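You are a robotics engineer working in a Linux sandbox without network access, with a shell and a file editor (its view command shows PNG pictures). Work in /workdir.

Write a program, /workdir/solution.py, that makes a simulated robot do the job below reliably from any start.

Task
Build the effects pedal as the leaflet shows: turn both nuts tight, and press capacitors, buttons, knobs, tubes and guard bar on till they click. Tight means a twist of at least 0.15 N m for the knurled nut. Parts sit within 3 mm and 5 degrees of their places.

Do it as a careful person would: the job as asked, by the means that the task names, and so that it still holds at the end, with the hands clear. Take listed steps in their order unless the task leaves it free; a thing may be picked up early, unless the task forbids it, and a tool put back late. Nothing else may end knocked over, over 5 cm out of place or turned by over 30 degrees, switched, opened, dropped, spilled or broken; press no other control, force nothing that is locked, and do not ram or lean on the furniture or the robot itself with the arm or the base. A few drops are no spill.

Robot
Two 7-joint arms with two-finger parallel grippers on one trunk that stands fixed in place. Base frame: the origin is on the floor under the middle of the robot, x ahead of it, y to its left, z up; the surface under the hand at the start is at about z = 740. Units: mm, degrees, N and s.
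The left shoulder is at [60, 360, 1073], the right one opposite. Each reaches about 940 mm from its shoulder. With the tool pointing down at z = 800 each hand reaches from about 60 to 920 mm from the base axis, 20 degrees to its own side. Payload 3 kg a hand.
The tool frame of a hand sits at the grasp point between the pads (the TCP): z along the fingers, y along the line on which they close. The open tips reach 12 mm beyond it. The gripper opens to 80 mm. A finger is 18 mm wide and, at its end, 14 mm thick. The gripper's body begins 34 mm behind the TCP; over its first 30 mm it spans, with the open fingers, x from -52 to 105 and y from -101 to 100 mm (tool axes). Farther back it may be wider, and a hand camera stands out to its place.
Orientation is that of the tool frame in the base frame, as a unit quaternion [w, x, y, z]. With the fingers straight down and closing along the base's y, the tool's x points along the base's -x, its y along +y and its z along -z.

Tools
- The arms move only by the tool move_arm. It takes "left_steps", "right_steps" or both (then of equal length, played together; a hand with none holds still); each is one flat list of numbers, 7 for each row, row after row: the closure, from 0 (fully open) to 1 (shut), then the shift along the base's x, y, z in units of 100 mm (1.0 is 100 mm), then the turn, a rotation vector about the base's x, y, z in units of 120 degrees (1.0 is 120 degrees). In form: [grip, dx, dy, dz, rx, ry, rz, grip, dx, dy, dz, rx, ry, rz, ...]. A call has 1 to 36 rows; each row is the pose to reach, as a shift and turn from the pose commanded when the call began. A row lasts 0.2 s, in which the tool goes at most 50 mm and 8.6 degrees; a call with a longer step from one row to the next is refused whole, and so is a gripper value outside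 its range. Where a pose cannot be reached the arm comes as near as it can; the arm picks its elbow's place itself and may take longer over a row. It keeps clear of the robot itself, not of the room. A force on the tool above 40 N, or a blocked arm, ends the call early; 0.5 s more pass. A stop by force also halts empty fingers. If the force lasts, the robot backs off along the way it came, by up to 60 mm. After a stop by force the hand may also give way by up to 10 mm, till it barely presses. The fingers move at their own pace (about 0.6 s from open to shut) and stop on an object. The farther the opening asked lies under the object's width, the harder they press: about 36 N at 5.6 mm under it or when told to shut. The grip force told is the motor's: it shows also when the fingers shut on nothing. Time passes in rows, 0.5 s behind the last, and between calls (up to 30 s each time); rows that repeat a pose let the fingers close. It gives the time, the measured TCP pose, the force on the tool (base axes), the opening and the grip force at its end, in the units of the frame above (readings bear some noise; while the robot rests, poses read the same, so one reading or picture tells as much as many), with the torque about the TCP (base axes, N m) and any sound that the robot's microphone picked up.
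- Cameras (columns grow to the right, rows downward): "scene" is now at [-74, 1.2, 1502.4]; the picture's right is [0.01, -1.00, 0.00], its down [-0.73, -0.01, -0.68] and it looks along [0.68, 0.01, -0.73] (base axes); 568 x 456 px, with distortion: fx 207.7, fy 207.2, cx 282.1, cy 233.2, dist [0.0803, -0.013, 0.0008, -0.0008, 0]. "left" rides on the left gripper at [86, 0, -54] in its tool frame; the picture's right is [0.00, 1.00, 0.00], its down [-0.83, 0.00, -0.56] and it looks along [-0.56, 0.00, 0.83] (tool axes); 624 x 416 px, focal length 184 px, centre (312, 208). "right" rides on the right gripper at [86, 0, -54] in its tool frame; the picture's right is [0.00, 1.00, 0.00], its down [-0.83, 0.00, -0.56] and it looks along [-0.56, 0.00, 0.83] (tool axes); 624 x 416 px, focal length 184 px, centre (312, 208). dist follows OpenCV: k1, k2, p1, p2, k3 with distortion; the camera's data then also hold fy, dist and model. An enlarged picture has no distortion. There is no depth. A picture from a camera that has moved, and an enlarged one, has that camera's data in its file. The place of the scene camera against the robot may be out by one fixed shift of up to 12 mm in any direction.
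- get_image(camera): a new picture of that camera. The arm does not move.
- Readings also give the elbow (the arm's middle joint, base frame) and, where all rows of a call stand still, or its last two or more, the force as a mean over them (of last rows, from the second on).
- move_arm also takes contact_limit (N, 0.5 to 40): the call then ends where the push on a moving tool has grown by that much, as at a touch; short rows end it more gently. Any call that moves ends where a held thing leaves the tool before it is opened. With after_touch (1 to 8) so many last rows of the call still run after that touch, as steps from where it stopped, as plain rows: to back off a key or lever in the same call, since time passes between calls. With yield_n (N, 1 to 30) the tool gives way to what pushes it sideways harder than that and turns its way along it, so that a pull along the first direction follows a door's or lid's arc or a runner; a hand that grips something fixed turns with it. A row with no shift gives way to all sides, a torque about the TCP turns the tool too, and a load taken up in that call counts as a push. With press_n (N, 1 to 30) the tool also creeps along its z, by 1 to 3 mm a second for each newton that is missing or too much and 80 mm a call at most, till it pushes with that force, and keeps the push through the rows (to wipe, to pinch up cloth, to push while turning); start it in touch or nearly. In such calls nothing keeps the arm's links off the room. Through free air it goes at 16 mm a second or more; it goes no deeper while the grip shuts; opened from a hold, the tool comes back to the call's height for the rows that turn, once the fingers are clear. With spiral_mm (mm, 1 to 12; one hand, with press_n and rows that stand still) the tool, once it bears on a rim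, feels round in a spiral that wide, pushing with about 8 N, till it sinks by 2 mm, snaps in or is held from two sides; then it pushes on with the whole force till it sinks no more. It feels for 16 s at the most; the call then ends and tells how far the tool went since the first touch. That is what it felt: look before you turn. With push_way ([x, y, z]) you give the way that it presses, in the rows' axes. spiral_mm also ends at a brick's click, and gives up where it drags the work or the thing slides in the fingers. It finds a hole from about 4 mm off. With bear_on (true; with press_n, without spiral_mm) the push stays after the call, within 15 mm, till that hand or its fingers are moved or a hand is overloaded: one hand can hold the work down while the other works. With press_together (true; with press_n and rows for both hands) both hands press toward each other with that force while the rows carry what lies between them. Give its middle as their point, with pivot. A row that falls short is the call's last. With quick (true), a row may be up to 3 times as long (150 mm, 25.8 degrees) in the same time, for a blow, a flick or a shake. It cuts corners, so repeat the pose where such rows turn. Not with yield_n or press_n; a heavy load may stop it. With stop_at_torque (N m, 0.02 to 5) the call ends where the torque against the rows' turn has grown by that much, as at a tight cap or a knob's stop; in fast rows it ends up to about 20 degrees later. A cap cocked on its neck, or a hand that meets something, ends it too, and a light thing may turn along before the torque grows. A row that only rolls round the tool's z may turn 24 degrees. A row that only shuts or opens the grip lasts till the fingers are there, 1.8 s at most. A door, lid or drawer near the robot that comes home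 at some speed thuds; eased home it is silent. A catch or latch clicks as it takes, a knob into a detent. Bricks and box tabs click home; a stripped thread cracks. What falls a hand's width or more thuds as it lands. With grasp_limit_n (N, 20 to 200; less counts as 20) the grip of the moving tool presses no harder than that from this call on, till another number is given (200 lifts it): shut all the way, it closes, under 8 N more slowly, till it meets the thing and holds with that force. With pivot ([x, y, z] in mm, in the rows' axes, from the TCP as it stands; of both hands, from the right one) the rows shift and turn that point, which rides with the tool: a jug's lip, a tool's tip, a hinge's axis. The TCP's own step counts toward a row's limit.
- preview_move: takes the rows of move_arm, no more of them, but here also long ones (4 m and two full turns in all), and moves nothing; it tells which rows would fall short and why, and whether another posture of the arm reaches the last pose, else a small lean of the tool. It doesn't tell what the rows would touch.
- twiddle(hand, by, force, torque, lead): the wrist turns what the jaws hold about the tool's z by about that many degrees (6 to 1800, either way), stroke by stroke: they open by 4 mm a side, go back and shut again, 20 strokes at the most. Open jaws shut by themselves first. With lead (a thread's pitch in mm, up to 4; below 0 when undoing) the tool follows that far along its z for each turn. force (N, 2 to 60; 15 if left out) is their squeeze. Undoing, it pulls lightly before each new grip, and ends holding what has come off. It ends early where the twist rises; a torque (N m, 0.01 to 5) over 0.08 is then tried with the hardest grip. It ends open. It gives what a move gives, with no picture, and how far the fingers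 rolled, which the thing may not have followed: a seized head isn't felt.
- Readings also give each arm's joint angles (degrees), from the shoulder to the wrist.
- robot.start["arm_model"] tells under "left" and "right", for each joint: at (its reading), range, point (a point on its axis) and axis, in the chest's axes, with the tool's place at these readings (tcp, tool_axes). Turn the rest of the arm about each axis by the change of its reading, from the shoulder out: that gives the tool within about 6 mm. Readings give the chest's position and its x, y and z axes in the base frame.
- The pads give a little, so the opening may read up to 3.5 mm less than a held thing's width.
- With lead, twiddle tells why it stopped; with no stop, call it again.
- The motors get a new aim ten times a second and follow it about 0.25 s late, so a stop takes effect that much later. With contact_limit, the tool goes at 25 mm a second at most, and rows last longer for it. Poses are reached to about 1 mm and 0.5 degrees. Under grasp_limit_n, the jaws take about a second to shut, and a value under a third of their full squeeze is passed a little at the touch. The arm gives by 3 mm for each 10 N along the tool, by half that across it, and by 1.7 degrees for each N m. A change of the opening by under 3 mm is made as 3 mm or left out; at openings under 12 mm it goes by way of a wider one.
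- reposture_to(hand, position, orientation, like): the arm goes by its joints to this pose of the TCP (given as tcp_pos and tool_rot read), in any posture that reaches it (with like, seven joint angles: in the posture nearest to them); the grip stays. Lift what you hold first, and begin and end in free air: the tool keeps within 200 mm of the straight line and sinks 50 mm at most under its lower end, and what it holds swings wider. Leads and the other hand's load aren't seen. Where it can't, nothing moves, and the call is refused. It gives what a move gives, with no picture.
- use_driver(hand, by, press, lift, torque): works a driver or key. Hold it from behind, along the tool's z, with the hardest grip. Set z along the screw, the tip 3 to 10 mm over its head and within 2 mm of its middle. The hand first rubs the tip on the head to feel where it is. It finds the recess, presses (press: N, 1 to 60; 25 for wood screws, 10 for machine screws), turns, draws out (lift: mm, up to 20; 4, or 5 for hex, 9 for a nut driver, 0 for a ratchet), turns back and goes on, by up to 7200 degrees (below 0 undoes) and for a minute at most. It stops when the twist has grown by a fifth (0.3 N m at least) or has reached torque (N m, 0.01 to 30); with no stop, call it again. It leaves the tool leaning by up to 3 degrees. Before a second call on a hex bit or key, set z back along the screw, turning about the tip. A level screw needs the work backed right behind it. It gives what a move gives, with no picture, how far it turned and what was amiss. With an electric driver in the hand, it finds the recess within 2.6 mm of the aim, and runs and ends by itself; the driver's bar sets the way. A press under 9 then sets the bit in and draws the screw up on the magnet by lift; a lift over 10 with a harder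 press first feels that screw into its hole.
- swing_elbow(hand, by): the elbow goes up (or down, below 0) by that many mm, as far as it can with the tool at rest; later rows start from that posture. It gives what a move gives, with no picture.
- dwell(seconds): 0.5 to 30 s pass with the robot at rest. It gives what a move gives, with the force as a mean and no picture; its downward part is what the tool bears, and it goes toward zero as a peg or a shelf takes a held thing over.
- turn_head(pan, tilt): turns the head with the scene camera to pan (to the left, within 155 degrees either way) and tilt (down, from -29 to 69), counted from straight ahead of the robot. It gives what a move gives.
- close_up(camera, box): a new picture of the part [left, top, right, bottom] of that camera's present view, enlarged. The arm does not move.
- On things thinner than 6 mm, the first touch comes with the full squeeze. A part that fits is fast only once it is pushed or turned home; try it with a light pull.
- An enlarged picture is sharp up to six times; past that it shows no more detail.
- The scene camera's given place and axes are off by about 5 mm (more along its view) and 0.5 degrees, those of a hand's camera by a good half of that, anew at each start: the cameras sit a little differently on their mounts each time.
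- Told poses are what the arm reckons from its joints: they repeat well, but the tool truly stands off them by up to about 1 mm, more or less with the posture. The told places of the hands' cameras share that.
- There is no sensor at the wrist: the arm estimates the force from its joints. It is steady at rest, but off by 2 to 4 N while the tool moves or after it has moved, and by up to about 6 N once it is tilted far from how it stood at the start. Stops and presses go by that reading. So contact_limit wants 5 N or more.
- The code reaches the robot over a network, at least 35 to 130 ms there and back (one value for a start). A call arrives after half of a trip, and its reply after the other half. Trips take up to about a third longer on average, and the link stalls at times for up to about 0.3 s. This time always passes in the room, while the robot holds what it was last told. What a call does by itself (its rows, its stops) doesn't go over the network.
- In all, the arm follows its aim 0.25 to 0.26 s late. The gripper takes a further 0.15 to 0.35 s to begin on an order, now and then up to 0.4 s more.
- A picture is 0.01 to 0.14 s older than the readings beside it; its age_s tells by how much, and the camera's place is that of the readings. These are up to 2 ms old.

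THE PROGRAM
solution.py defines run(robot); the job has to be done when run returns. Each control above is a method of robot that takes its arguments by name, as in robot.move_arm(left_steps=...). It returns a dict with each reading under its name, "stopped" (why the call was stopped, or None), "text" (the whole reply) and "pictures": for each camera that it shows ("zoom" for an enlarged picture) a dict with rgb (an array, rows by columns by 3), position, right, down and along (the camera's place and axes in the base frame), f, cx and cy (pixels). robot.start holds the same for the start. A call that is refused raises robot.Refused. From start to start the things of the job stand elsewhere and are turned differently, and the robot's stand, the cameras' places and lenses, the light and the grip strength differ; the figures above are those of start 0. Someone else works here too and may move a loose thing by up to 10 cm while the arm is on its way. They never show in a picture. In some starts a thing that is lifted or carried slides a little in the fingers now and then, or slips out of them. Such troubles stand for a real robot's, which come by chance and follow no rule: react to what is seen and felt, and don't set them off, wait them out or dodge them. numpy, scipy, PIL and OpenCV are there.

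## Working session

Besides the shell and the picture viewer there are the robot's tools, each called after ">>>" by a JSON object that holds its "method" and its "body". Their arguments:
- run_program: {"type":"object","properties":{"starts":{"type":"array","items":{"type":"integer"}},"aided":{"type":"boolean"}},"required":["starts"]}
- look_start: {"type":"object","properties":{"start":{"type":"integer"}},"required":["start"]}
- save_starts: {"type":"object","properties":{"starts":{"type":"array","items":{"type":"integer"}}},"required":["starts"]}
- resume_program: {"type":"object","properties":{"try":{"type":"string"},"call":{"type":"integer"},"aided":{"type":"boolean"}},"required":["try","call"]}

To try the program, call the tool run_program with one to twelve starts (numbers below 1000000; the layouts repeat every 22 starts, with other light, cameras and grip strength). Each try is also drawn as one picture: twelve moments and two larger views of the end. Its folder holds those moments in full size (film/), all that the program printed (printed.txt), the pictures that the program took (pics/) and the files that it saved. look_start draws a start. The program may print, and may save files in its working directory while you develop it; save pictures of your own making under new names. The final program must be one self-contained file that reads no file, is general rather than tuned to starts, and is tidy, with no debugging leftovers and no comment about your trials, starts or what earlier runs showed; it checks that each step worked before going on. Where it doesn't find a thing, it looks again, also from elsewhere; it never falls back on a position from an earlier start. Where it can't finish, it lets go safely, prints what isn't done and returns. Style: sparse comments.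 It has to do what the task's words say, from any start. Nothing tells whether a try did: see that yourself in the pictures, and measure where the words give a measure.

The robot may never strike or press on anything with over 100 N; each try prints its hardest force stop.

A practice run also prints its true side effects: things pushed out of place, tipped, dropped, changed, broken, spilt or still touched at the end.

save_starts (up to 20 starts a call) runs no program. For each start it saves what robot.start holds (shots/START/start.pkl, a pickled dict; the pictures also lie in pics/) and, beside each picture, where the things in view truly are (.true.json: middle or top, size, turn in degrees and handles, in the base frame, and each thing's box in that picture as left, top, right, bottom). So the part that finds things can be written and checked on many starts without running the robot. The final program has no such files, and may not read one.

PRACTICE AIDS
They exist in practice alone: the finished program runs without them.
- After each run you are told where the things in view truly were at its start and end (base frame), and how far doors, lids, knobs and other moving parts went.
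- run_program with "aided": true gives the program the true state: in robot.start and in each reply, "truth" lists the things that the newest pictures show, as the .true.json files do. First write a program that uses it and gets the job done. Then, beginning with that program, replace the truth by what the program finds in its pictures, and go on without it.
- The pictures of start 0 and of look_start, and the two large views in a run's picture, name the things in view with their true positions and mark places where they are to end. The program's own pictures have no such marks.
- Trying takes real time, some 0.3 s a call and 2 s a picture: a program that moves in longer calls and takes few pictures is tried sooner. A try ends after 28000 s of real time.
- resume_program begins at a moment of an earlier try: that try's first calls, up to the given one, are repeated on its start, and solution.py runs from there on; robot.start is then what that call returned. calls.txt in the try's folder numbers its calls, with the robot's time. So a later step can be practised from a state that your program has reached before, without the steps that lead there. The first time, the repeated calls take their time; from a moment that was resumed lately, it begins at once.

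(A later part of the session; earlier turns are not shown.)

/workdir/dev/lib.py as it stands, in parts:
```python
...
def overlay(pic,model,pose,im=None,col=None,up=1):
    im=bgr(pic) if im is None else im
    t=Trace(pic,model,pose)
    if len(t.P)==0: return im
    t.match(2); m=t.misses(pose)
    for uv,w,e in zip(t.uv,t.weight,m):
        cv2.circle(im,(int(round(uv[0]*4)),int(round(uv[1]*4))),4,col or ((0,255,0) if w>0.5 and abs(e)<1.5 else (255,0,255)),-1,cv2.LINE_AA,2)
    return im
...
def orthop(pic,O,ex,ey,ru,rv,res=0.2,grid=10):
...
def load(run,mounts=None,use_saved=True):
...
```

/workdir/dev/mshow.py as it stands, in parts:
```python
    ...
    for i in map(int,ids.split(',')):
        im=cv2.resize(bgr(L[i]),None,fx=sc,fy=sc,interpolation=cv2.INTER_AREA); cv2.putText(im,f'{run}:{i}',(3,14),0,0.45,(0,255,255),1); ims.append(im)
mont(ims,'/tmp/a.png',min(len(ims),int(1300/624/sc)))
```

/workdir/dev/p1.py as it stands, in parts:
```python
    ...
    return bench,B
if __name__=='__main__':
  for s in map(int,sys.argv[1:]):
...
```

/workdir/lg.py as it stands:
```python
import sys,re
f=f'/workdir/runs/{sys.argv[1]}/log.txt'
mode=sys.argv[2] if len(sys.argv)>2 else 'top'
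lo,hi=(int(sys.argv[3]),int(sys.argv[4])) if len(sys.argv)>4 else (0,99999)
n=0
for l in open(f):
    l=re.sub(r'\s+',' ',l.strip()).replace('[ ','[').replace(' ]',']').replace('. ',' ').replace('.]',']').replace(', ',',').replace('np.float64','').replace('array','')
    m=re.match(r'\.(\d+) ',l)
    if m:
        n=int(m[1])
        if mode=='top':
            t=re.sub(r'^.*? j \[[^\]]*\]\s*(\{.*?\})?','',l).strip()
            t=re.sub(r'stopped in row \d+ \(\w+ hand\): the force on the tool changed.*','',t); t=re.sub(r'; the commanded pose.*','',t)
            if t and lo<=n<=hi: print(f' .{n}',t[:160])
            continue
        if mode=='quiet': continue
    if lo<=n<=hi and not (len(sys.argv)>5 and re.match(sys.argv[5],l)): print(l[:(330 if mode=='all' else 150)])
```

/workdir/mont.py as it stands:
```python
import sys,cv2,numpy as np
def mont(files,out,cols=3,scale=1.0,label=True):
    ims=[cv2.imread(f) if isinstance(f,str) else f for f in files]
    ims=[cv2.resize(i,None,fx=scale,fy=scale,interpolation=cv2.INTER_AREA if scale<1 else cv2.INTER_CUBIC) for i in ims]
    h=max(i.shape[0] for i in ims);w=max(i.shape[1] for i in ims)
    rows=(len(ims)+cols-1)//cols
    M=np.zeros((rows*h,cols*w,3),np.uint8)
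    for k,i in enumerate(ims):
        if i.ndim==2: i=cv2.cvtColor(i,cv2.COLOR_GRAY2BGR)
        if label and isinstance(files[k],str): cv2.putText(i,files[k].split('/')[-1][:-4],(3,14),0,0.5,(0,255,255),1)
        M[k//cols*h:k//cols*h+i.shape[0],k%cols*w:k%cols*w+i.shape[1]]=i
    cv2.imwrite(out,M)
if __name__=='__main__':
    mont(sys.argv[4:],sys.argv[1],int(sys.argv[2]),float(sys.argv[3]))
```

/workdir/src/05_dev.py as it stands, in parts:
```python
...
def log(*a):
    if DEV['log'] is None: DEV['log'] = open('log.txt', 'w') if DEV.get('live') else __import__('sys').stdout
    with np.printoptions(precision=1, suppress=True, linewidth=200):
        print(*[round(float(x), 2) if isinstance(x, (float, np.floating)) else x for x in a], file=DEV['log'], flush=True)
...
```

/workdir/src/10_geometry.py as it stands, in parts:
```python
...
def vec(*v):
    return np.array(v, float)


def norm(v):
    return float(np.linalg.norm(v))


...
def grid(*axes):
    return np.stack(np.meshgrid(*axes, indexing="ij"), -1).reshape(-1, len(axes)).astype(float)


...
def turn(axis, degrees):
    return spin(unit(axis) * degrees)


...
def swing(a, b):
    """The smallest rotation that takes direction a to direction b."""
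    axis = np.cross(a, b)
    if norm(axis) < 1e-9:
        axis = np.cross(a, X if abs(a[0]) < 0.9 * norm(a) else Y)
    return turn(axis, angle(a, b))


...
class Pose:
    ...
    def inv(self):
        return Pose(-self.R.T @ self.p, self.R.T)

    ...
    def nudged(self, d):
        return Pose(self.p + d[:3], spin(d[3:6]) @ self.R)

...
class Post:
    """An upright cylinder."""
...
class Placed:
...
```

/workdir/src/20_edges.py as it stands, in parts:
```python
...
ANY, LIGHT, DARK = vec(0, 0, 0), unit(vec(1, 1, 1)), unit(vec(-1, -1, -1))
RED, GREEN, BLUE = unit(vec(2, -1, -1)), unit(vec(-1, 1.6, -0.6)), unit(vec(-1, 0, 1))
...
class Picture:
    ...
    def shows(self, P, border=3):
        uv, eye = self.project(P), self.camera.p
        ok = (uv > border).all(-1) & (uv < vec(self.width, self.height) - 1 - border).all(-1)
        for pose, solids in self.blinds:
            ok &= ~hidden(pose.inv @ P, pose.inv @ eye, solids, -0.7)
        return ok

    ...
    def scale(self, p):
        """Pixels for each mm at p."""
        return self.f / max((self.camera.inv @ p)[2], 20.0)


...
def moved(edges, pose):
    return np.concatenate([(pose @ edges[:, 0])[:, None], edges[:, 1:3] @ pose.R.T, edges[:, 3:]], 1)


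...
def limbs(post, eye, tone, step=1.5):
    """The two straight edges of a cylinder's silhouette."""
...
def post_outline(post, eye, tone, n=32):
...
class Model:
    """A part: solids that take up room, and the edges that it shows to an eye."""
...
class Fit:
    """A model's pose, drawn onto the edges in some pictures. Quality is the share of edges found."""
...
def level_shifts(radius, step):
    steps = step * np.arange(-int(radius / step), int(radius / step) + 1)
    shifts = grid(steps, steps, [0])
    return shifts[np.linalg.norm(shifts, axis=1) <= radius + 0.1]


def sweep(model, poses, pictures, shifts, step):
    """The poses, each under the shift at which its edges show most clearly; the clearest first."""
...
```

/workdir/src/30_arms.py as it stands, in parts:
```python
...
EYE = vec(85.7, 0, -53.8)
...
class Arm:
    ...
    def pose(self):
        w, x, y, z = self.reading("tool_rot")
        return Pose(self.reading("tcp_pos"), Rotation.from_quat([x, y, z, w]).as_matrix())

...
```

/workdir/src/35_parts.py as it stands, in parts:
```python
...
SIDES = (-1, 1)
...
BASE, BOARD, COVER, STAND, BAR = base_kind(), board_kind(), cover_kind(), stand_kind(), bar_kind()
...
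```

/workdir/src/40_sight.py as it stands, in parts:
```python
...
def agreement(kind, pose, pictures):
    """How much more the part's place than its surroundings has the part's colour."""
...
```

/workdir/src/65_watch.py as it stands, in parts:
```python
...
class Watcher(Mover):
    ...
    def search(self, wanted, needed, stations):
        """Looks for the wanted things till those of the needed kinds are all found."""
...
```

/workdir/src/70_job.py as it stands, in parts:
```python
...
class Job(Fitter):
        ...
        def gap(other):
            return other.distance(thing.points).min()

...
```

View /tmp/a.png

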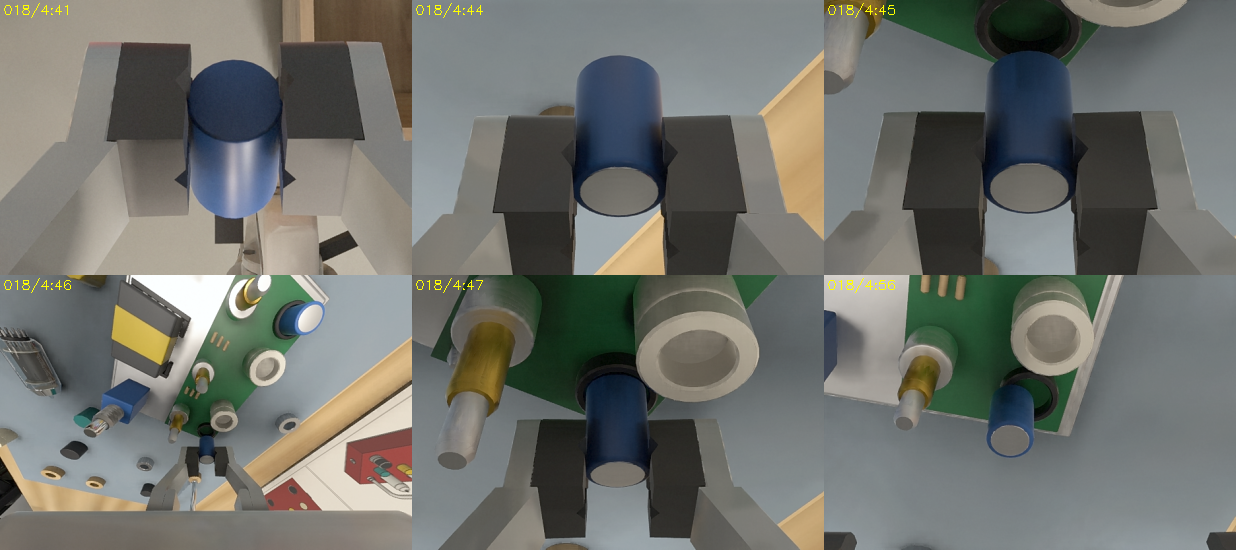

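```bash
cd /workdir; cat > dev/ins.py <<'E'
import re,glob,sys,numpy as np
for d in sorted(sum([glob.glob(f'/workdir/runs/{a}_start*') for a in sys.argv[1:]],[])):
    L=open(d+'/log.txt').read().split('\n'); cur=None; out=[]; ld=''
    for l in L:
        l=re.sub(r'\s+',' ',l).replace('[ ','[').replace(' ]',']').replace('. ',' ').replace('.]',']')
        if l.startswith('load '): ld=(re.search(r'TRUE d (\[.*?\]) tilt (\d+)',l) or [0,'',''])[1]; q=l.split('[')[0].split()[-2]
        if l.startswith('lower '): cur=[l[6:].replace(' False','').replace(' True','*'),'ld',q,ld]; out.append(cur)
        elif cur is not None and l.startswith(('pressed','SPIRAL','RETRY')): cur.append(l.replace('pressed ','p').replace(' False','').replace(' True','*'))
        elif l.startswith(('DONE','NOT DONE')) and cur is not None: cur.append(l.split('TRUE')[0].split()[0]); cur=None
    print(d[-11:],len(out))
    for c in out:
        if any('SPIRAL' in x or 'RETRY' in x or x=='NOT' for x in c): print('   ',*c)
E
python dev/ins.py 018 | cut -c1-230
```

```text
/018_start0 14
    capacitor [0.2 0.9 5] ld 0.63 [-0.3 -0.4 -0.9] p10 [0.6 1 4.9] SPIRAL [1.4 2.1 1.4] p20 [2.1 2.4 0.3] p30 [2.8 3.6 -2.7] NOT
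    nut [1.1 -0.6 12.3] ld 0.95 [-0.5 0.1 -1.4] SPIRAL [-1.5 1.6 6.6] DONE
    nut [-0.5 0.4 6.4] ld 0.94 [0 -0.4 -1.5] NOT
    button [-0.1 0.3 6.7] ld 0.99 [0.6 -0.2 -0.1] p10 [0.8 0.7 6.6] SPIRAL [-1.6 -0.1 -1.3]* DONE
/018_start1 15
    nut [0.5 0.5 12] ld 0.88 [0.3 0.1 -0.7] SPIRAL [-0.7 -0.2 6.2] DONE
018_start10 3
    capacitor [1.4 0.1 5.6] ld 0.84 [-0.3 0.4 -0.6] p10 [1.5 -0 5.5] SPIRAL [0.6 2.4 1.3] p20 [0.3 2.3 0.2]* DONE
018_start11 16
    capacitor [0.5 -0.3 4.9] ld 0.73 [0.1 0.6 -0.8] p10 [0.5 -0.3 4.9] SPIRAL [-3.7 -3.7 1.1] p20 [-3.2 -3.4 -0.4]* DONE
    button [0.4 -0.3 7.1] ld 0.93 [0.2 -0 -1] p10 [0.6 -0 6.8] SPIRAL [-0.8 0.7 -0.9]* DONE
    yellow knob [0.1 -0.3 6.6] ld 0.59 [-2.8 -7.6 1.8] p10 [0.8 -0 6.3] SPIRAL [-1.3 -2.3 -4.4] RETRY
    yellow knob [-0.8 0.1 6.6] ld 0.69 [-2.8 -6.2 1.6] p10 [0.5 0.2 6.4] SPIRAL [1.9 -4.6 -4.9] RETRY
    yellow knob [0.8 -0.4 7.1] ld 0.71 [-2 -6.3 1.9] p10 [1.2 -0.1 6.7] SPIRAL [2.9 -4 -4.2] RETRY
/018_start2 7
    nut [-0.7 0.9 17.9] ld 0.82 [-2.9 -103.2 -33.1] SPIRAL [-0.5 1.1 16.7]* NOT
/018_start3 6
    capacitor [0 -0.2 4.3] ld 0.66 [-0 0.9 -0.2] p10 [0.4 -0.7 4.2] SPIRAL [1 -1.2 -0.6]* DONE
/018_start4 5
    capacitor [-0.2 -0.2 4.7] ld 0.8 [-1.1 1 -0.1] p10 [1.3 -2.3 3.1] SPIRAL [-3.1 -4.8 0.6] p20 [-2.2 -5.2 -0.8] p30 [-1.5 -6.2 -6.1] RETRY
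    capacitor [0.6 0 7.3] ld 0.13 [-1.6 3.4 6.3] p10 [1 -1 4.1] SPIRAL [-2 -12.1 -0.6] p20 [-1.8 -12.3 -0.9] p30 [-1.5 -12.4 -1] NOT
/018_start5 11
    capacitor [1.1 0.4 5.1] ld 0.75 [-0.4 -0.7 -1.5] p10 [1 0.5 5.1] SPIRAL [-3.5 -2.9 1.2] p20 [-2.5 -2.5 -0.3]* DONE
    capacitor [0.6 0.3 5] ld 0.87 [0.3 0.1 -0.3] p10 [0.5 0.1 4.9] SPIRAL [-1.2 -1.5 -0]* DONE
    nut [0.2 0.3 10.9] ld 0.95 [1 0.7 -0.8] SPIRAL [-1.3 -0.2 5.5] DONE
    button [0.5 0.1 6.7] ld 1.0 [0.6 -0.5 -0.7] p10 [0.8 0.4 6.5] SPIRAL [-1.7 0.9 -1.3]* DONE
    yellow knob [0.5 0.7 23.1] ld 0.97 [-0.4 0.3 -0.8] p10 [0.2 1 6.7] SPIRAL [0.1 1.6 -0.2]* DONE
/018_start6 15
    capacitor [-0 -0.9 4.6] ld 0.68 [-0.7 -0 -0.5] p10 [0.2 -0.8 4.4] SPIRAL [0.7 0.9 -0.3]* DONE
    nut [0.5 -0.5 11.9] ld 0.92 [0.3 0.8 -0.7] SPIRAL [-6.1 0.3 6.4] DONE
    button [0.5 0.7 6.7] ld 1.0 [-0.9 0.7 -0.8] p10 [0.6 0.8 6.6] SPIRAL [0.6 -1.9 -1.4]* DONE
    guard bar [-0.2 0.6 5.5] ld 0.82 [-1.1 -4.4 -6.1] p10 [1 0.5 5.3] SPIRAL [3.3 -4.5 -0.7] p20 [6.8 -4.6 -1.4] p30 [8 -4.8 -2.1] NOT
/018_start7 15
    capacitor [-0.5 -0.3 4.9] ld 0.71 [-0 0.6 1] p10 [0.4 -0.7 4.8] SPIRAL [-2.5 -1.3 -0.4]* DONE
    capacitor [0.1 0.2 5] ld 0.7 [-0.2 -0.7 -1.1] p10 [0.7 0.9 4.7] SPIRAL [-0.8 3.9 2.6] SPIRAL [1 6 -0.5] p20 [1.6 6.2 -0.7] p30 [2 7.2 -1.8] NOT
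    nut [0 0.6 11.2] ld 0.93 [0.4 -0.8 -0.4] SPIRAL [-0.1 0.2 5.8] DONE
    guard bar [0.6 -0.2 5.9] ld 0.85 [0.5 -2.6 -6.2] p10 [1.7 -0.1 5.8] SPIRAL [0.4 3.9 -0.7] p20 [1.2 4.4 -2.1]* DONE
/018_start8 13
/018_start9 1
```

```bash
cd /workdir; for s in 1 6 7; do python lg.py 018_start$s quiet 0 9999 'stock|member|pedal' | grep -B3 -A8 -m1 "PLAN guard" | cut -c1-150; echo; done 2>/dev/null; python lg.py 018_start11 quiet 0 9999 'stock|member|pedal' | grep -B6 -A5 -m1 "SLID" | cut -c1-150
```

```text
DONE tube TRUE d [0.1 0.4 1.2] tilt 0 yaw -43.0 t 1285.9
see guard bar [134] 0.85 [690.4 -189.4 749.4] [0.2 0 0.2 0.1 0 0.1] tilt 0.11 TRUE d [0.6 -0.6 33.6] tilt 0 yaw -90.0
marks 1
PLAN guard bar [690.4 -189.4 792.4] ('right',0.8,22) t 1288.6
see guard bar [135] 0.51 [690.5 -189.2 749.5] [0 0.2 0.1 -0.4 -0 -0.1] tilt 0.29 TRUE d [0.5 -0.8 33.5] tilt 0 yaw -90.0
pick guard bar right short -0.46 [-0 -0.2 0.5 -0.1 0.4 0.4]
load 137 guard bar 0.86 0.75 [-1.6 -0.3 2.2 0.9 0.4 0.3] TRUE d [-0.8 -2.2 -7.1] tilt 0 yaw -90.0
load 138 guard bar 0.83 0.73 [-1.6 0 0.4 0 1.7 0.1] TRUE d [0.1 -3.4 -6.1] tilt 1 yaw -89.0
lower guard bar [0.2 1.3 2.8] False
pressed 10 [0.3 1.9 1.6] False
pressed 20 [0.9 3.4 -0.4] False
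pressed 30 [0.3 4.4 -1.3] True

DONE tube TRUE d [-0.1 -0.7 1] tilt 0 yaw 134.0 t 1312.7
see guard bar [133] 0.86 [739.2 -240.6 749.4] [1 -1.9 0.3 -0.3 0 -0] tilt 0.16 TRUE d [0.8 0.6 33.6] tilt 0 yaw -90.0
marks 1
PLAN guard bar [739.2 -240.6 792.4] ('right',0.8,22) t 1324.7
see guard bar [134] 0.56 [739.8 -240.6 749.5] [0.6 0 0 -0.3 -0.2 0.1] tilt 0.46 TRUE d [0.2 0.6 33.5] tilt 0 yaw -90.0
pick guard bar right short 0.15 [-0.6 -0.3 -0.1 0 0.1 0.5]
load 136 guard bar 0.82 0.75 [-0.3 -0.5 2.3 1.1 0.1 0.2] TRUE d [-1 0.2 -6.6] tilt 1 yaw -93.0
load 137 guard bar 0.82 0.73 [-4.4 -0.1 0.6 0.1 1.4 0.2] TRUE d [-1.1 -4.4 -6.1] tilt 1 yaw -93.0
lower guard bar [-0.2 0.6 5.5] False
pressed 10 [1 0.5 5.3] False
SPIRAL [3.3 -4.5 -0.7] False
pressed 20 [6.8 -4.6 -1.4] False

DONE tube TRUE d [-0.2 0.4 2.2] tilt 0 yaw -163.0 t 1376.2
see guard bar [153] 0.87 [740 -239.5 749.1] [1.1 -0.1 0.1 0.2 -0 0.2] tilt 0.06 TRUE d [0 -0.5 33.9] tilt 0 yaw -90.0
marks 1
PLAN guard bar [740 -239.5 792.1] ('right',0.8,22) t 1383.2
see guard bar [154] 0.54 [740.4 -239.9 749.2] [0.4 -0.4 0.1 -0.1 -0.1 -0] tilt 0.06 TRUE d [-0.4 -0.1 33.8] tilt 0 yaw -90.0
pick guard bar right short 0.29 [0.1 0.5 -0.3 -0 0.1 -0.1]
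load 156 guard bar 0.85 0.76 [-2 -0.4 2.2 1.3 0.3 -0] TRUE d [-0.8 -1.9 -6.5] tilt 0 yaw -90.0
load 157 guard bar 0.85 0.73 [-1.8 -0.2 1 0.5 2.3 0.1] TRUE d [0.5 -2.6 -6.2] tilt 1 yaw -90.0
lower guard bar [0.6 -0.2 5.9] False
pressed 10 [1.7 -0.1 5.8] False
SPIRAL [0.4 3.9 -0.7] False
pressed 20 [1.2 4.4 -2.1] True

marks 1.0
PLAN yellow knob [754 -317.6 757.9] ('right',2.6,29.0) t 1069.1
see yellow knob [99] 1.06 [753.8 -317.4 758] [-0.2 0.2 0.1 0.3 -0.6 0] tilt 0.64 TRUE d [-0.8 0.4 -1] tilt 0 yaw -133.0
pick yellow knob right short -0.04 [0.4 0.2 0 0.2 0.3 -0]
tight route -0.2 14
load 101 yellow knob 0.36 0.42 [-0.8 -0.1 -0.8 -0 -0 0] TRUE d [-0.6 0 -0.3] tilt 1 yaw -75.0
SLID 0.71 0.46 [-7 -0.1 4.8 0 4.9 0]
load 102 yellow knob 0.59 0.48 [0.2 0.2 -0.1 0 -0.1 -0] TRUE d [-2.8 -7.6 1.8] tilt 4 yaw -74.0
lower yellow knob [0.1 -0.3 6.6] False
pressed 10 [0.8 -0 6.3] False
SPIRAL [-1.3 -2.3 -4.4] False
RETRY
```

```bash
cd /workdir/dev; cat > lshow.py <<'E'
from lib import *
sc=float(sys.argv[1]); ims=[]
for a in sys.argv[2:]:
    run,ids=a.split(':'); L=load(run)
    for i in map(int,ids.split(',')):
        p=L[i]; im=overlay(p,p.load[0],p.tool@p.load[1])
        im=cv2.resize(im,None,fx=sc,fy=sc,interpolation=cv2.INTER_AREA); cv2.putText(im,f'{run}:{i}',(3,14),0,0.45,(0,255,255),1); ims.append(im)
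mont(ims,'/tmp/a.png',min(len(ims),int(1300/624/sc)))
E
python lshow.py 1 018/6:136,137 018/11:101,102; cat ../src/20_edges.py
```

```text
# ---------------------------------------------------------------- pictures and edge models

# How the colour inside an edge differs from that outside it; ANY takes every contrast.
ANY, LIGHT, DARK = vec(0, 0, 0), unit(vec(1, 1, 1)), unit(vec(-1, -1, -1))
RED, GREEN, BLUE = unit(vec(2, -1, -1)), unit(vec(-1, 1.6, -0.6)), unit(vec(-1, 0, 1))
YELLOW, TEAL = unit(vec(1, 1, -2)), unit(vec(-2, 1, 1))


class Picture:
    def __init__(self, data, mount, tool, blinds):
        self.rgb = np.asarray(data["rgb"], np.float32)
        self.height, self.width = self.rgb.shape[:2]
        self.f, self.centre = float(data["f"]), vec(data["cx"], data["cy"]) - 0.5
        self.mount, self.tool, self.blinds = mount, tool, blinds
        self.soft = cv2.GaussianBlur(self.rgb, (0, 0), 0.8)

    @property
    def camera(self):
        return self.tool @ self.mount.pose

    def project(self, P):
        v = self.camera.inv @ P
        return self.centre + self.f * v[..., :2] / np.maximum(v[..., 2:], 1.0)

    def shows(self, P, border=3):
        uv, eye = self.project(P), self.camera.p
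        ok = (uv > border).all(-1) & (uv < vec(self.width, self.height) - 1 - border).all(-1)
        for pose, solids in self.blinds:
            ok &= ~hidden(pose.inv @ P, pose.inv @ eye, solids, -0.7)
        return ok

    def sample(self, uv, image=None):
        image = self.soft if image is None else image
        flat = np.asarray(uv, np.float32).reshape(-1, 2)
        grid = np.concatenate([flat, np.zeros((-len(flat) % 256 + 256, 2), np.float32)]).reshape(-1, 256, 2)
        out = cv2.remap(image, grid, None, cv2.INTER_LINEAR, borderMode=cv2.BORDER_REPLICATE)
        return out.reshape(-1, *image.shape[2:])[:len(flat)].reshape(uv.shape[:-1] + image.shape[2:])

    def colour(self, P):
        return self.sample(self.project(P))

    def light(self, P):
        return np.log(self.colour(P).mean(-1) + 4)

    @cached_property
    def tints(self):
        """Red and blue against green, and brightness against the surroundings, as logarithms."""
        logs = np.log(self.soft + 4)
        grey = cv2.resize(self.soft.mean(2), None, fx=0.25, fy=0.25, interpolation=cv2.INTER_AREA)
        around = cv2.resize(cv2.medianBlur(grey.astype(np.uint8), 31), (self.width, self.height))
        return np.dstack([logs[..., 0] - logs[..., 1], logs[..., 2] - logs[..., 1],
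                          np.log((self.soft.mean(2) + 4) / (around + np.float32(4)))])

    def tint(self, P):
        return self.sample(self.project(P), self.tints) - self.mount.cast

    def scale(self, p):
        """Pixels for each mm at p."""
        return self.f / max((self.camera.inv @ p)[2], 20.0)


class Mount:
    """Where a camera sits on its hand, and the tint in which it shows the mat."""

    def __init__(self, pose):
        self.pose, self.cast = pose, np.zeros(3)


def edge(P, along, outward, tone):
    return np.stack(np.broadcast_arrays(P, along, outward, tone), 1)


def moved(edges, pose):
    return np.concatenate([(pose @ edges[:, 0])[:, None], edges[:, 1:3] @ pose.R.T, edges[:, 3:]], 1)


def line(a, b, outward, tone, step=2.5):
    a, b = np.asarray(a, float), np.asarray(b, float)
    n = max(2, int(norm(b - a) / step))
    return edge(a + np.outer((np.arange(n) + 0.5) / n, b - a), unit(b - a), outward, tone)


def rim(r, z, tone, at=(0, 0), n=24):
    t = (np.arange(n) + 0.5) * 2 * np.pi / n
    out = np.stack([np.cos(t), np.sin(t), 0 * t], 1)
    return edge(vec(*at, z) + r * out, np.cross(Z, out), out, tone)


def arc(r, z, eye, outward, tone):
    """The part of a rim that faces the eye."""
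    e = rim(r, z, tone, n=32)
    e = e[e[:, 2] @ unit(eye * vec(1, 1, 0)) > 0.25]
    e[:, 2] = outward
    return e


def frame(x, y, z, tone, step=2.5, skip=1.0):
    sides = [line((v, y[0] + skip, z), (v, y[1] - skip, z), s * X, tone, step) for v, s in zip(x, (-1, 1))]
    sides += [line((x[0] + skip, v, z), (x[1] - skip, v, z), s * Y, tone, step) for v, s in zip(y, (-1, 1))]
    return np.concatenate(sides)


def limbs(post, eye, tone, step=1.5):
    """The two straight edges of a cylinder's silhouette."""
    d = eye[:2] - post.at
    if norm(d) < 1.2 * post.r:
        return np.zeros((0, 4, 3))
    half = np.degrees(np.arccos(post.r / norm(d)))
    sides = [heading(bearing(d) + s * half) for s in (-1, 1)]
    return np.concatenate([line(vec(*post.at, post.z[0]) + post.r * n, vec(*post.at, post.z[1]) + post.r * n,
                                n, tone, step) for n in sides])


def post_outline(post, eye, tone, n=32):
    parts = [limbs(post, eye, tone)]
    for z, sign in zip(post.z, (-1, 1)):
        e = rim(post.r, z, tone, post.at, n)
        e = e[(((eye - e[:, 0]) * e[:, 2]).sum(1) > 0) != (sign * (eye[2] - z) > 0)]
        e[:, 2] += sign * Z
        parts.append(e)
    return np.concatenate(parts)


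def box_outline(box, eye, tone, step=2.5, inner=None):
    parts, ends = [], (box.lo, box.hi)
    for k in range(3):
        i, j = (k + 1) % 3, (k + 2) % 3
        for si in (0, 1):
            for sj in (0, 1):
                a, b, out = box.lo.copy(), box.hi.copy(), np.zeros(3)
                a[i] = b[i] = ends[si][i]
                a[j] = b[j] = ends[sj][j]
                a[k], b[k], out[i], out[j] = a[k] + 1, b[k] - 1, 2 * si - 1, 2 * sj - 1
                facing = int(out[i] * (eye[i] - a[i]) > 0) + int(out[j] * (eye[j] - a[j]) > 0)
                if facing == 1 or (facing == 2 and inner is not None):
                    parts.append(line(a, b, out, tone if facing == 1 else inner, step))
    return np.concatenate(parts)


class Model:
    """A part: solids that take up room, and the edges that it shows to an eye."""

    def __init__(self, solids, edges, glass=False):
        self.solids, self.edges = solids, edges
        self.opaque = [] if glass else solids


class Trace:
    """The visible edges of a model at a pose in one picture."""

    def __init__(self, picture, model, pose):
        eye = pose.inv @ picture.camera.p
        e = np.concatenate(model.edges(eye))
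        e = e[~hidden(e[:, 0], eye, model.opaque, 0.35)]
        self.expected = len(e)
        e = e[picture.shows(pose @ e[:, 0])]
        self.picture, self.P, self.tone = picture, e[:, 0], e[:, 3]
        self.uv = picture.project(pose @ self.P)
        self.along = unit(picture.project(pose @ (self.P + 0.1 * e[:, 1])) - self.uv)
        normal = self.along[:, ::-1] * vec(1, -1)
        outward = picture.project(pose @ (self.P + 0.1 * e[:, 2])) - self.uv
        self.normal = normal * np.where((normal * outward).sum(1) < 0, -1, 1)[:, None]

    def contrast(self, reach):
        """The wanted contrast, and the plain one, at each pixel along each edge's normal."""
        s = np.arange(-reach - 3, reach + 4)
        uv = self.uv[:, None] + s[:, None] * self.normal[:, None]
        v = sum(self.picture.sample(uv + k * self.along[:, None]) for k in (-1.5, 0, 1.5)) / 3
        step = v[:, 2:-4] - v[:, 4:-2]
        ratio = step / ((v[:, :-6] + v[:, 6:]) / 2 + 14)
        free = ~self.tone.any(1)
        wanted = np.where(free[:, None], np.linalg.norm(ratio, axis=2), (ratio * self.tone[:, None]).sum(2))
        return wanted, np.linalg.norm(step, axis=2)

    def match(self, reach, least=0.04):
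        wanted, plain = self.contrast(reach + 2)
        s, rows = np.arange(-reach - 2, reach + 3), np.arange(len(wanted))
        merit = np.sqrt(np.maximum(wanted, 0)) * np.exp(-0.35 * (s / reach) ** 2)
        peak = (wanted[:, 2:-2] >= wanted[:, 1:-3]) & (wanted[:, 2:-2] >= wanted[:, 3:-1])
        k = 2 + np.argmax(merit[:, 2:-2] * peak, 1)
        self.weight = np.clip(wanted[rows, k] / least - 1, 0, 1) * peak[rows, k - 2]
        k = k + np.argmax([plain[rows, k + d] for d in (-1, 0, 1)], 0) - 1
        a, b, c = (plain[rows, k + d] for d in (-1, 0, 1))
        offset = s[k] + np.clip(0.5 * (a - c) / np.minimum(a - 2 * b + c, -1e-6), -0.7, 0.7)
        self.found = self.uv + offset[:, None] * self.normal
        return self

    def misses(self, pose):
        return ((self.picture.project(pose @ self.P) - self.found) * self.normal).sum(1)


def solve(misses, weight, spread, start, width):
    """Robust least squares; spread is how far each unknown may stray from zero."""
    x = np.array(start, float)
    r = misses(x)
    J = np.stack([(misses(x + 0.01 * d) - r) / 0.01 for d in np.eye(len(x))], 1)
    step, prior = np.zeros(len(x)), 1 / np.asarray(spread, float) ** 2
    for k in range(8):
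        w = weight / (1 + ((r + J @ step) / (width * max(1, 3 - k / 2))) ** 2) ** 2 / 4
        step = -np.linalg.solve(J.T @ (J * w[:, None]) + np.diag(prior), J.T @ (w * r) + prior * x)
    return x + step


class Fit:
    """A model's pose, drawn onto the edges in some pictures. Quality is the share of edges found."""

    def __init__(self, model, pose, pictures, spread, reaches=(3, 1.5, 0.8, 0.5), held=False):
        def placed(x, picture):
            return picture.tool @ pose.nudged(x) if held else pose.nudged(x)

        def misses(x):
            return np.concatenate([t.misses(placed(x, t.picture)) for t in traces])

        x, self.quality, self.seen = np.zeros(6), 0.0, 0.0
        for reach in reaches:
            traces = [Trace(p, model, placed(x, p)) for p in pictures]
            expected = max(t.expected for t in traces)
            traces = [t for t in traces if len(t.P) > 3]
            if not traces:
                break
            pixels = [max(2, round(reach * t.picture.scale(placed(x, t.picture).p))) for t in traces]
            weight = np.concatenate([t.match(n).weight for t, n in zip(traces, pixels)])
            x = solve(misses, weight, spread, x, max(1.0, np.mean(pixels) / 3))
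            slack = np.concatenate([[max(1.5, 0.3 * n / reach)] * len(t.P) for t, n in zip(traces, pixels)])
            self.quality = float(np.mean(weight / (1 + (misses(x) / slack) ** 4)))
            self.seen = len(weight) / expected
        self.pose = pose.nudged(x)


def level_shifts(radius, step):
    steps = step * np.arange(-int(radius / step), int(radius / step) + 1)
    shifts = grid(steps, steps, [0])
    return shifts[np.linalg.norm(shifts, axis=1) <= radius + 0.1]


def sweep(model, poses, pictures, shifts, step):
    """The poses, each under the shift at which its edges show most clearly; the clearest first."""
    found = []
    for pose in poses:
        total, count, least = np.zeros(len(shifts)), 0, 1
        for picture in pictures:
            trace = Trace(picture, model, pose)
            stride = 1 + trace.expected // 120
            keep = slice(None, None, stride)
            P, tone = pose @ trace.P[keep], trace.tone[keep]
            count, least = count + len(P), max(least, 0.6 * trace.expected / stride)
            if len(P):
                uv = picture.project(P + shifts[:, None])
                across = max(1.2, 0.7 * step * picture.scale(pose.p)) * trace.normal[keep]
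                inside, outside = picture.sample(uv - across), picture.sample(uv + across)
                ratio = (inside - outside) / ((inside + outside) / 2 + 14)
                wanted = np.where(tone.any(1), (ratio * tone).sum(2), 0.7 * np.linalg.norm(ratio, axis=2))
                total += np.tanh(np.maximum(wanted, -0.03) / 0.25).sum(1)
        found.append((total.max() / max(count, least), pose.shifted(shifts[total.argmax()])))
    return [pose for _, pose in sorted(found, key=lambda f: -f[0])]
```

View /tmp/a.png

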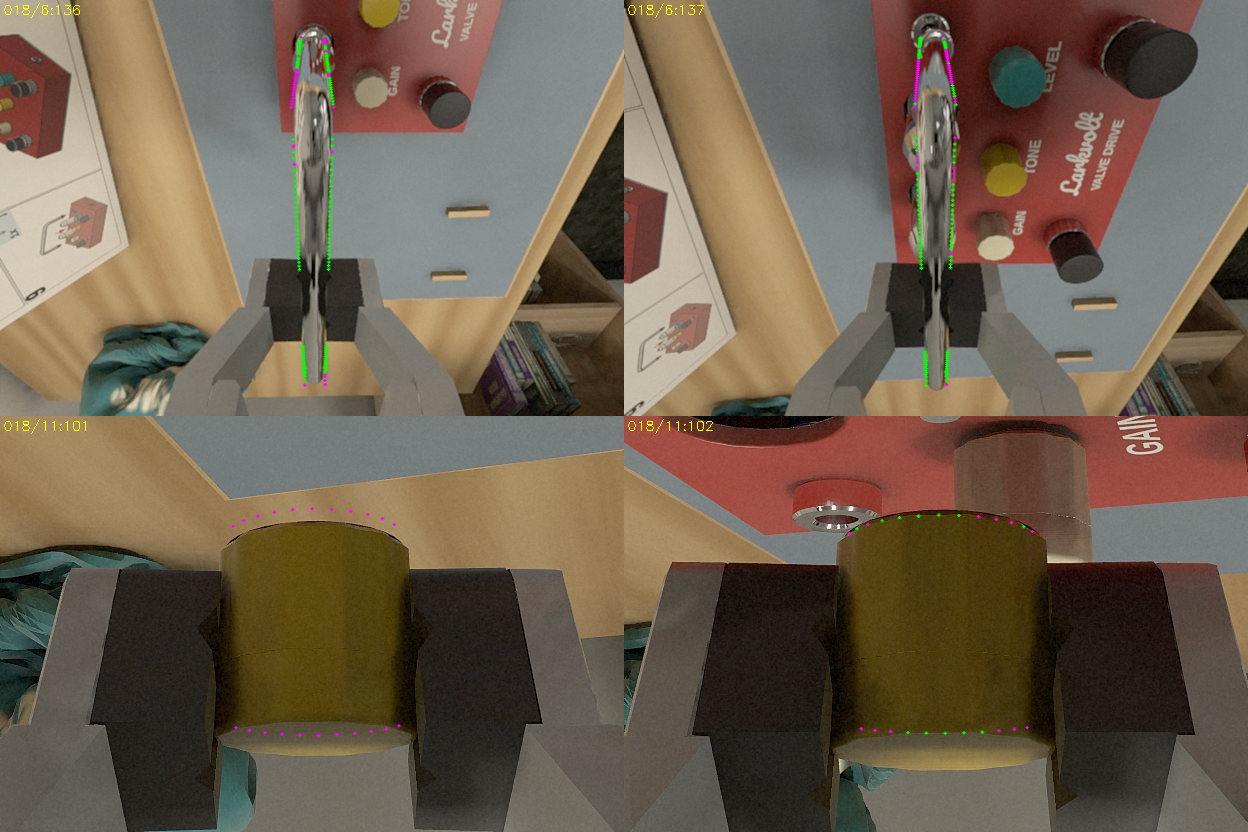

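```bash
cd /workdir; for s in 0 10; do python lg.py 018_start$s quiet 0 9999 'member|pedal' | grep -A42 -m1 "CARRY guard" | grep -v "^stock" | grep -E "guard|TROUBLE" | cut -c1-170 | head -12; echo; done 2>/dev/null; python lg.py 018_start6 quiet 0 9999 'member|pedal|stock' | grep -A12 -m1 "NOT DONE guard" | cut -c1-170; grep "^stock" runs/018_start0/log.txt | grep -o "guard [0-9.]* \[[^]]*\]" | uniq | tr '\n' ';'
```

```text
CARRY guard bar ('right',3.3,22,42) to [524.9 35.5 766.8]
see guard bar [108] 0.83 [740.3 -289.8 749.3] [-0 0.3 -0 0.3 0.1 -0.1] tilt 0.48 TRUE d [0.7 -0.2 33.7] tilt 0 yaw -90.0
pick guard bar right short 0.65 [1 0.7 0 -0.2 0.4 0.2]
load 109 guard bar 0.72 0.66 [-2.5 0.4 2.8 0.6 0.4 -1.4] TRUE d [1 -6.8 -2.3] tilt 69 yaw 0.0
see guard bar [136] 0.43 [523.7 33.1 751.2] [-1.3 -2.4 -2 2.3 -3.8 0.8] tilt 87.78 TRUE d [2.3 -7.1 2.8] tilt 92 yaw -1.0
see guard bar [136,137] 0.22 [523.8 33.9 751.4] [0.1 0.8 0.2 -3.4 1 -1.5] tilt 91.16 TRUE d [2.2 -7.9 2.6] tilt 92 yaw -1.0
TROUBLE the guard bar is not where it was seen

CARRY guard bar ('right',3.2,22,42) to [774.5 -159.5 766.8]
see guard bar [48] 0.85 [839.1 -139.7 749.1] [-1 -0.1 -0.1 -0.1 -0 -0.1] tilt 0.08 TRUE d [0.9 -0.3 33.9] tilt 0 yaw -90.0
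pick guard bar right short -0.03 [0.2 0.3 0.2 0.1 0.1 0.1]
load 49 guard bar 0.82 0.63 [-2 -0.5 2.4 1.8 -1.7 0.3] TRUE d [-2 8.2 -0.4] tilt 72 yaw 180.0
see guard bar [50] 0.51 [774.9 -159.1 750.3] [-0.2 1.1 -2.9 1.3 -0.1 0.9] tilt 91.28 TRUE d [-1.9 8.1 3.7] tilt 92 yaw -179.0
see guard bar [50,51] 0.24 [773.2 -159.2 750.8] [-1.7 -0.1 0.5 0.8 -0.1 -0] tilt 92.07 TRUE d [-0.2 8.2 3.2] tilt 92 yaw -179.0
TROUBLE the guard bar is not where it was seen
see guard bar [72] 0.33 [773.3 -155.5 755.3] [-0.1 -11.9 2.2 -2.4 0.9 0.2] tilt 84.98 TRUE d [-0.3 4.5 -1.3] tilt 92 yaw -179.0
TROUBLE the guard bar is not where it was seen
see guard bar [111] 0.46 [775 -157.7 748.2] [-2 0.3 5.8 3.7 3.7 0.4] tilt 91.48 TRUE d [-2 6.7 5.8] tilt 92 yaw -179.0
see guard bar [111,112] 0.31 [775.1 -159.2 750.6] [0 -1.5 2.4 0.7 0.9 -0.4] tilt 92.17 TRUE d [-2.1 8.2 3.4] tilt 92 yaw -179.0
TROUBLE the guard bar is not where it was seen

NOT DONE guard bar TRUE d [46 -12.8 -60.4] tilt 135 yaw -92.0 t 1375.5
TROUBLE the guard bar does not sit in its place
see guard bar [143] 0.13 [689.1 -25 835.1] [-3 -10.8 1.7 1.8 1 0.4] tilt 2.06 TRUE d [48.9 -2 -62.1] tilt 135 yaw -92.0
TROUBLE the guard bar is not where it was seen
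see guard bar [163] 0.96 [739.2 -239.9 749.3] [-0.6 0.7 -0.1 0.4 0.1 0] tilt 0.09 TRUE d [-1.2 212.9 23.7] tilt 135 yaw -92.0
marks 1
PLAN guard bar [739.2 -239.9 792.3] ('right',0.8,22) t 1497.3
see guard bar [164] 0.93 [740.1 -240.9 749.4] [0.9 -1 0.1 -0.5 -0.2 0] tilt 0.61 TRUE d [-2.1 213.9 23.6] tilt 135 yaw -92.0
pick guard bar right short 0.2 [0.3 -0.4 -0.2 0.1 0.1 0]
TROUBLE the fingers shut at 0 mm on the guard bar
TROUBLE no guard bar is to be found
TROUBLE no guard bar is to be found
guard 1.00 [ 739. -288.  792.];guard 0.81 [525.  39. 749.];guard 0.85 [525.  35. 754.];guard 0.76 [529.  28. 757.];guard 0.70 [523.  42. 745.];
```

```bash
cd /workdir/dev; cat > t2.py <<'E'
from lib import *
ims=[]
for run,i,p0,yaw in (('018/0',136,(523.7,33.1,753),0),('018/0',137,(523.7,33.1,753),0),('018/10',50,(773,-159,753),180),('018/10',51,(773,-159,753),180)):
    p=load(run)[i]; t=[t for t in p.e['things'] if t[0]=='guard bar'][0]; pose=Pose(t[1],t[2])
    ims.append(overlay(p,BAR,pose))
mont(ims,'/tmp/a.png',2)
E
python t2.py
```

```text
(no output)
```

View /tmp/a.png

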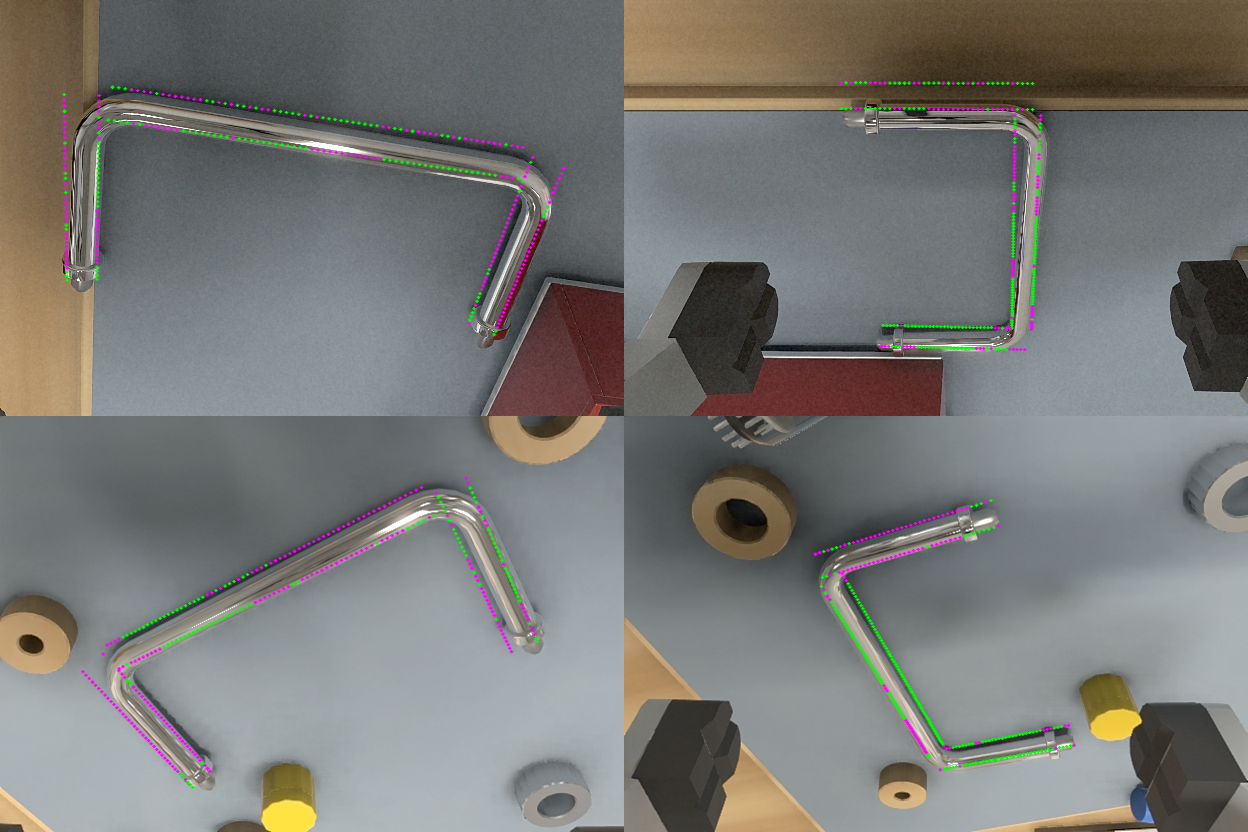

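```bash
cd /workdir/dev; cat > t2.py <<'E'
from lib import *
ims=[]
p=load('018/10')[50]; print([t for t in p.truth if 'bar' in t['name']])
ims.append(orthop(p,(773,-151,753.6),(1,0,0),(0,1,0),(-72,72),(-40,40),0.115,5))
mont(ims,'/tmp/a.png',1)
E
python t2.py
```

```text
[{'name': 'guard bar', 'centre': [773.0, -151.0, 754.0], 'size': [127.0, 11.0, 63.0], 'yaw': -179.0, 'tilt': 92, 'foot_top_z': [747.0, 760.0]}]
```

View /tmp/a.png

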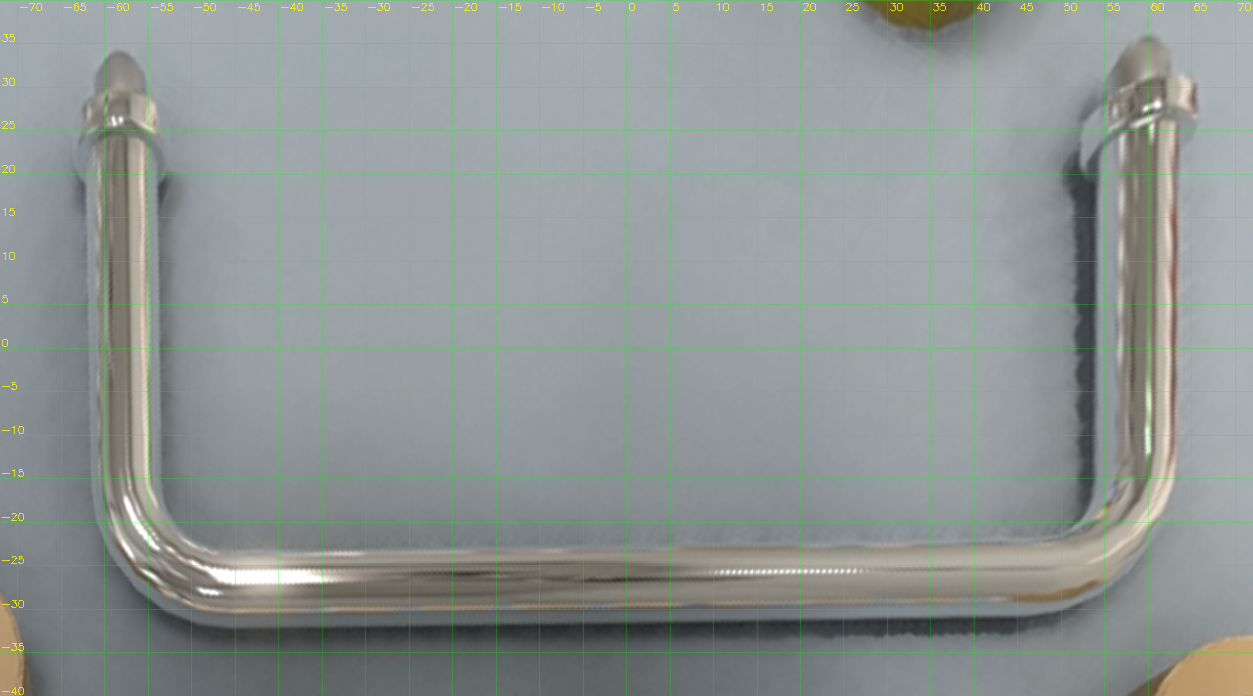

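```bash
cd /workdir/dev; cat > b5.py <<'E'
from lib import *
import lib
def make(r,tone,collar=True):
    corners=[vec(0,-58,-29),vec(0,-58,7),vec(0,-54.5,15.5),vec(0,-46,19),vec(0,46,19),vec(0,54.5,15.5),vec(0,58,7),vec(0,58,-29)]
    rods=[Placed(Post(r,(0,norm(b-a))),Pose(a,swing(Z,b-a))) for a,b in zip(corners,corners[1:])]
    pins=[Post(2.7,(-38,-33),(0,58*s)) for s in SIDES]
    col=[Post(5.5,(-32,-29),(0,58*s)) for s in SIDES]
    def edges(eye):
        e=[moved(limbs(rod.solid,rod.pose.inv@eye,tone),rod.pose) for rod in rods]
        if collar: e+=[post_outline(p,eye,ANY,16) for p in col]
        return e
    return Model([],edges)
def truepose(p):
    t=[t for t in p.truth if 'bar' in t['name']]
    if not t: return None
    t=t[0]; 
    if abs(t['tilt']-92)>2: return None
    return vec(*t['centre']),t['yaw']
cases=[]
for run in ('018/0','018/10','012/1'):
    L=load(run)
    for i in range(len(L)):
        e=L.idx[i]; 
        if not e['truth']: continue
        t=[t for t in e['truth'] if 'bar' in t['name']]
        if not t or abs(t[0]['tilt']-92)>2: continue
        c=vec(*t[0]['centre']); eye=Pose(*e['tool'])@EYE
        if norm(eye-c)<290:
            p=L[i]
            for s in (1,-1):
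                pass
            if p.shows(c+grid((-40,40),(-40,40),[0])).all() and p.scale(c)>2: cases.append((run,i,p,c,t[0]['yaw']))
print([(c[0],c[1],c[4]) for c in cases])
def tpose(c,yaw,run):
    best=None
    for s in (0,180):
        R=turn(Z,yaw+90+s)@turn(Y,90); yield Pose(c+8.5*R[:,2],R)
if __name__=='__main__':
  rng=np.random.default_rng(0)
  WARM=-BLUE
  for name,m in (('old',BAR),('4any',make(4,ANY)),('3.2any',make(3.2,ANY)),('3.2warm',make(3.2,WARM)),('2.9warm',make(2.9,WARM,False)),('3.5warm',make(3.5,WARM,False))):
    errs=[];qs=[]
    for run,i,p,c,yaw in cases:
        T=max(tpose(c,yaw,run),key=lambda T:agreement(BAR,T,[p]))
        for k in range(3):
            s=T.nudged(np.r_[rng.normal(0,2.5,2),0,0,0,rng.normal(0,2)])
            s=sweep(m,[s],[p],level_shifts(8,2),2)[0]
            f=Fit(m,s,[p],(4,4,0.4,1,1,8),(4,2.5,1.5,1)); g=T.gap(f.pose); errs.append([norm(g[:2]),abs(g[5]),abs(g[2])]); qs.append(f.quality)
    print(name,'err pct',np.percentile(errs,[50,90,100],axis=0).T.round(1).tolist(),'q',np.percentile(qs,[0,10,50]).round(2))
  print([round(max(agreement(BAR,T,[p]) for T in tpose(c,yaw,run)),2) for run,i,p,c,yaw in cases])
E
python b5.py
```

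```text
[('018/0', 136, -1.0), ('018/0', 137, -1.0), ('018/0', 184, -1.0), ('018/0', 185, -1.0), ('018/0', 186, -1.0), ('018/0', 187, -1.0), ('018/0', 188, -1.0), ('018/0', 235, -1.0), ('018/0', 273, -1.0), ('018/0', 274, -1.0), ('018/0', 285, -1.0), ('018/0', 286, -1.0), ('018/10', 50, -179.0), ('018/10', 51, -179.0), ('018/10', 111, -179.0), ('018/10', 112, -179.0)]
old err pct [[2.4, 4.1, 5.3], [0.9, 2.0, 3.5], [0.1, 0.2, 0.4]] q [0.51 0.58 0.64]
4any err pct [[1.1, 2.5, 3.8], [0.5, 1.7, 5.6], [0.1, 0.3, 0.5]] q [0.54 0.61 0.69]
3.2any err pct [[1.2, 1.8, 5.7], [0.4, 0.9, 5.5], [0.2, 0.4, 0.6]] q [0.55 0.62 0.67]
3.2warm err pct [[0.9, 1.9, 2.2], [0.7, 1.0, 1.5], [0.1, 0.7, 0.8]] q [0.35 0.35 0.41]
2.9warm err pct [[1.1, 2.4, 2.6], [0.8, 1.4, 1.6], [0.3, 0.7, 0.8]] q [0.4  0.45 0.5 ]
3.5warm err pct [[1.3, 1.8, 3.9], [0.8, 1.8, 2.1], [0.2, 0.7, 0.7]] q [0.24 0.27 0.34]
[np.float64(0.3), np.float64(0.33), np.float64(0.17), np.float64(0.39), np.float64(0.24), np.float64(0.42), np.float64(0.19), np.float64(0.21), np.float64(0.28), np.float64(0.41), np.float64(0.17), np.float64(0.36), np.float64(0.46), np.float64(0.32), np.float64(0.41), np.float64(0.32)]
```

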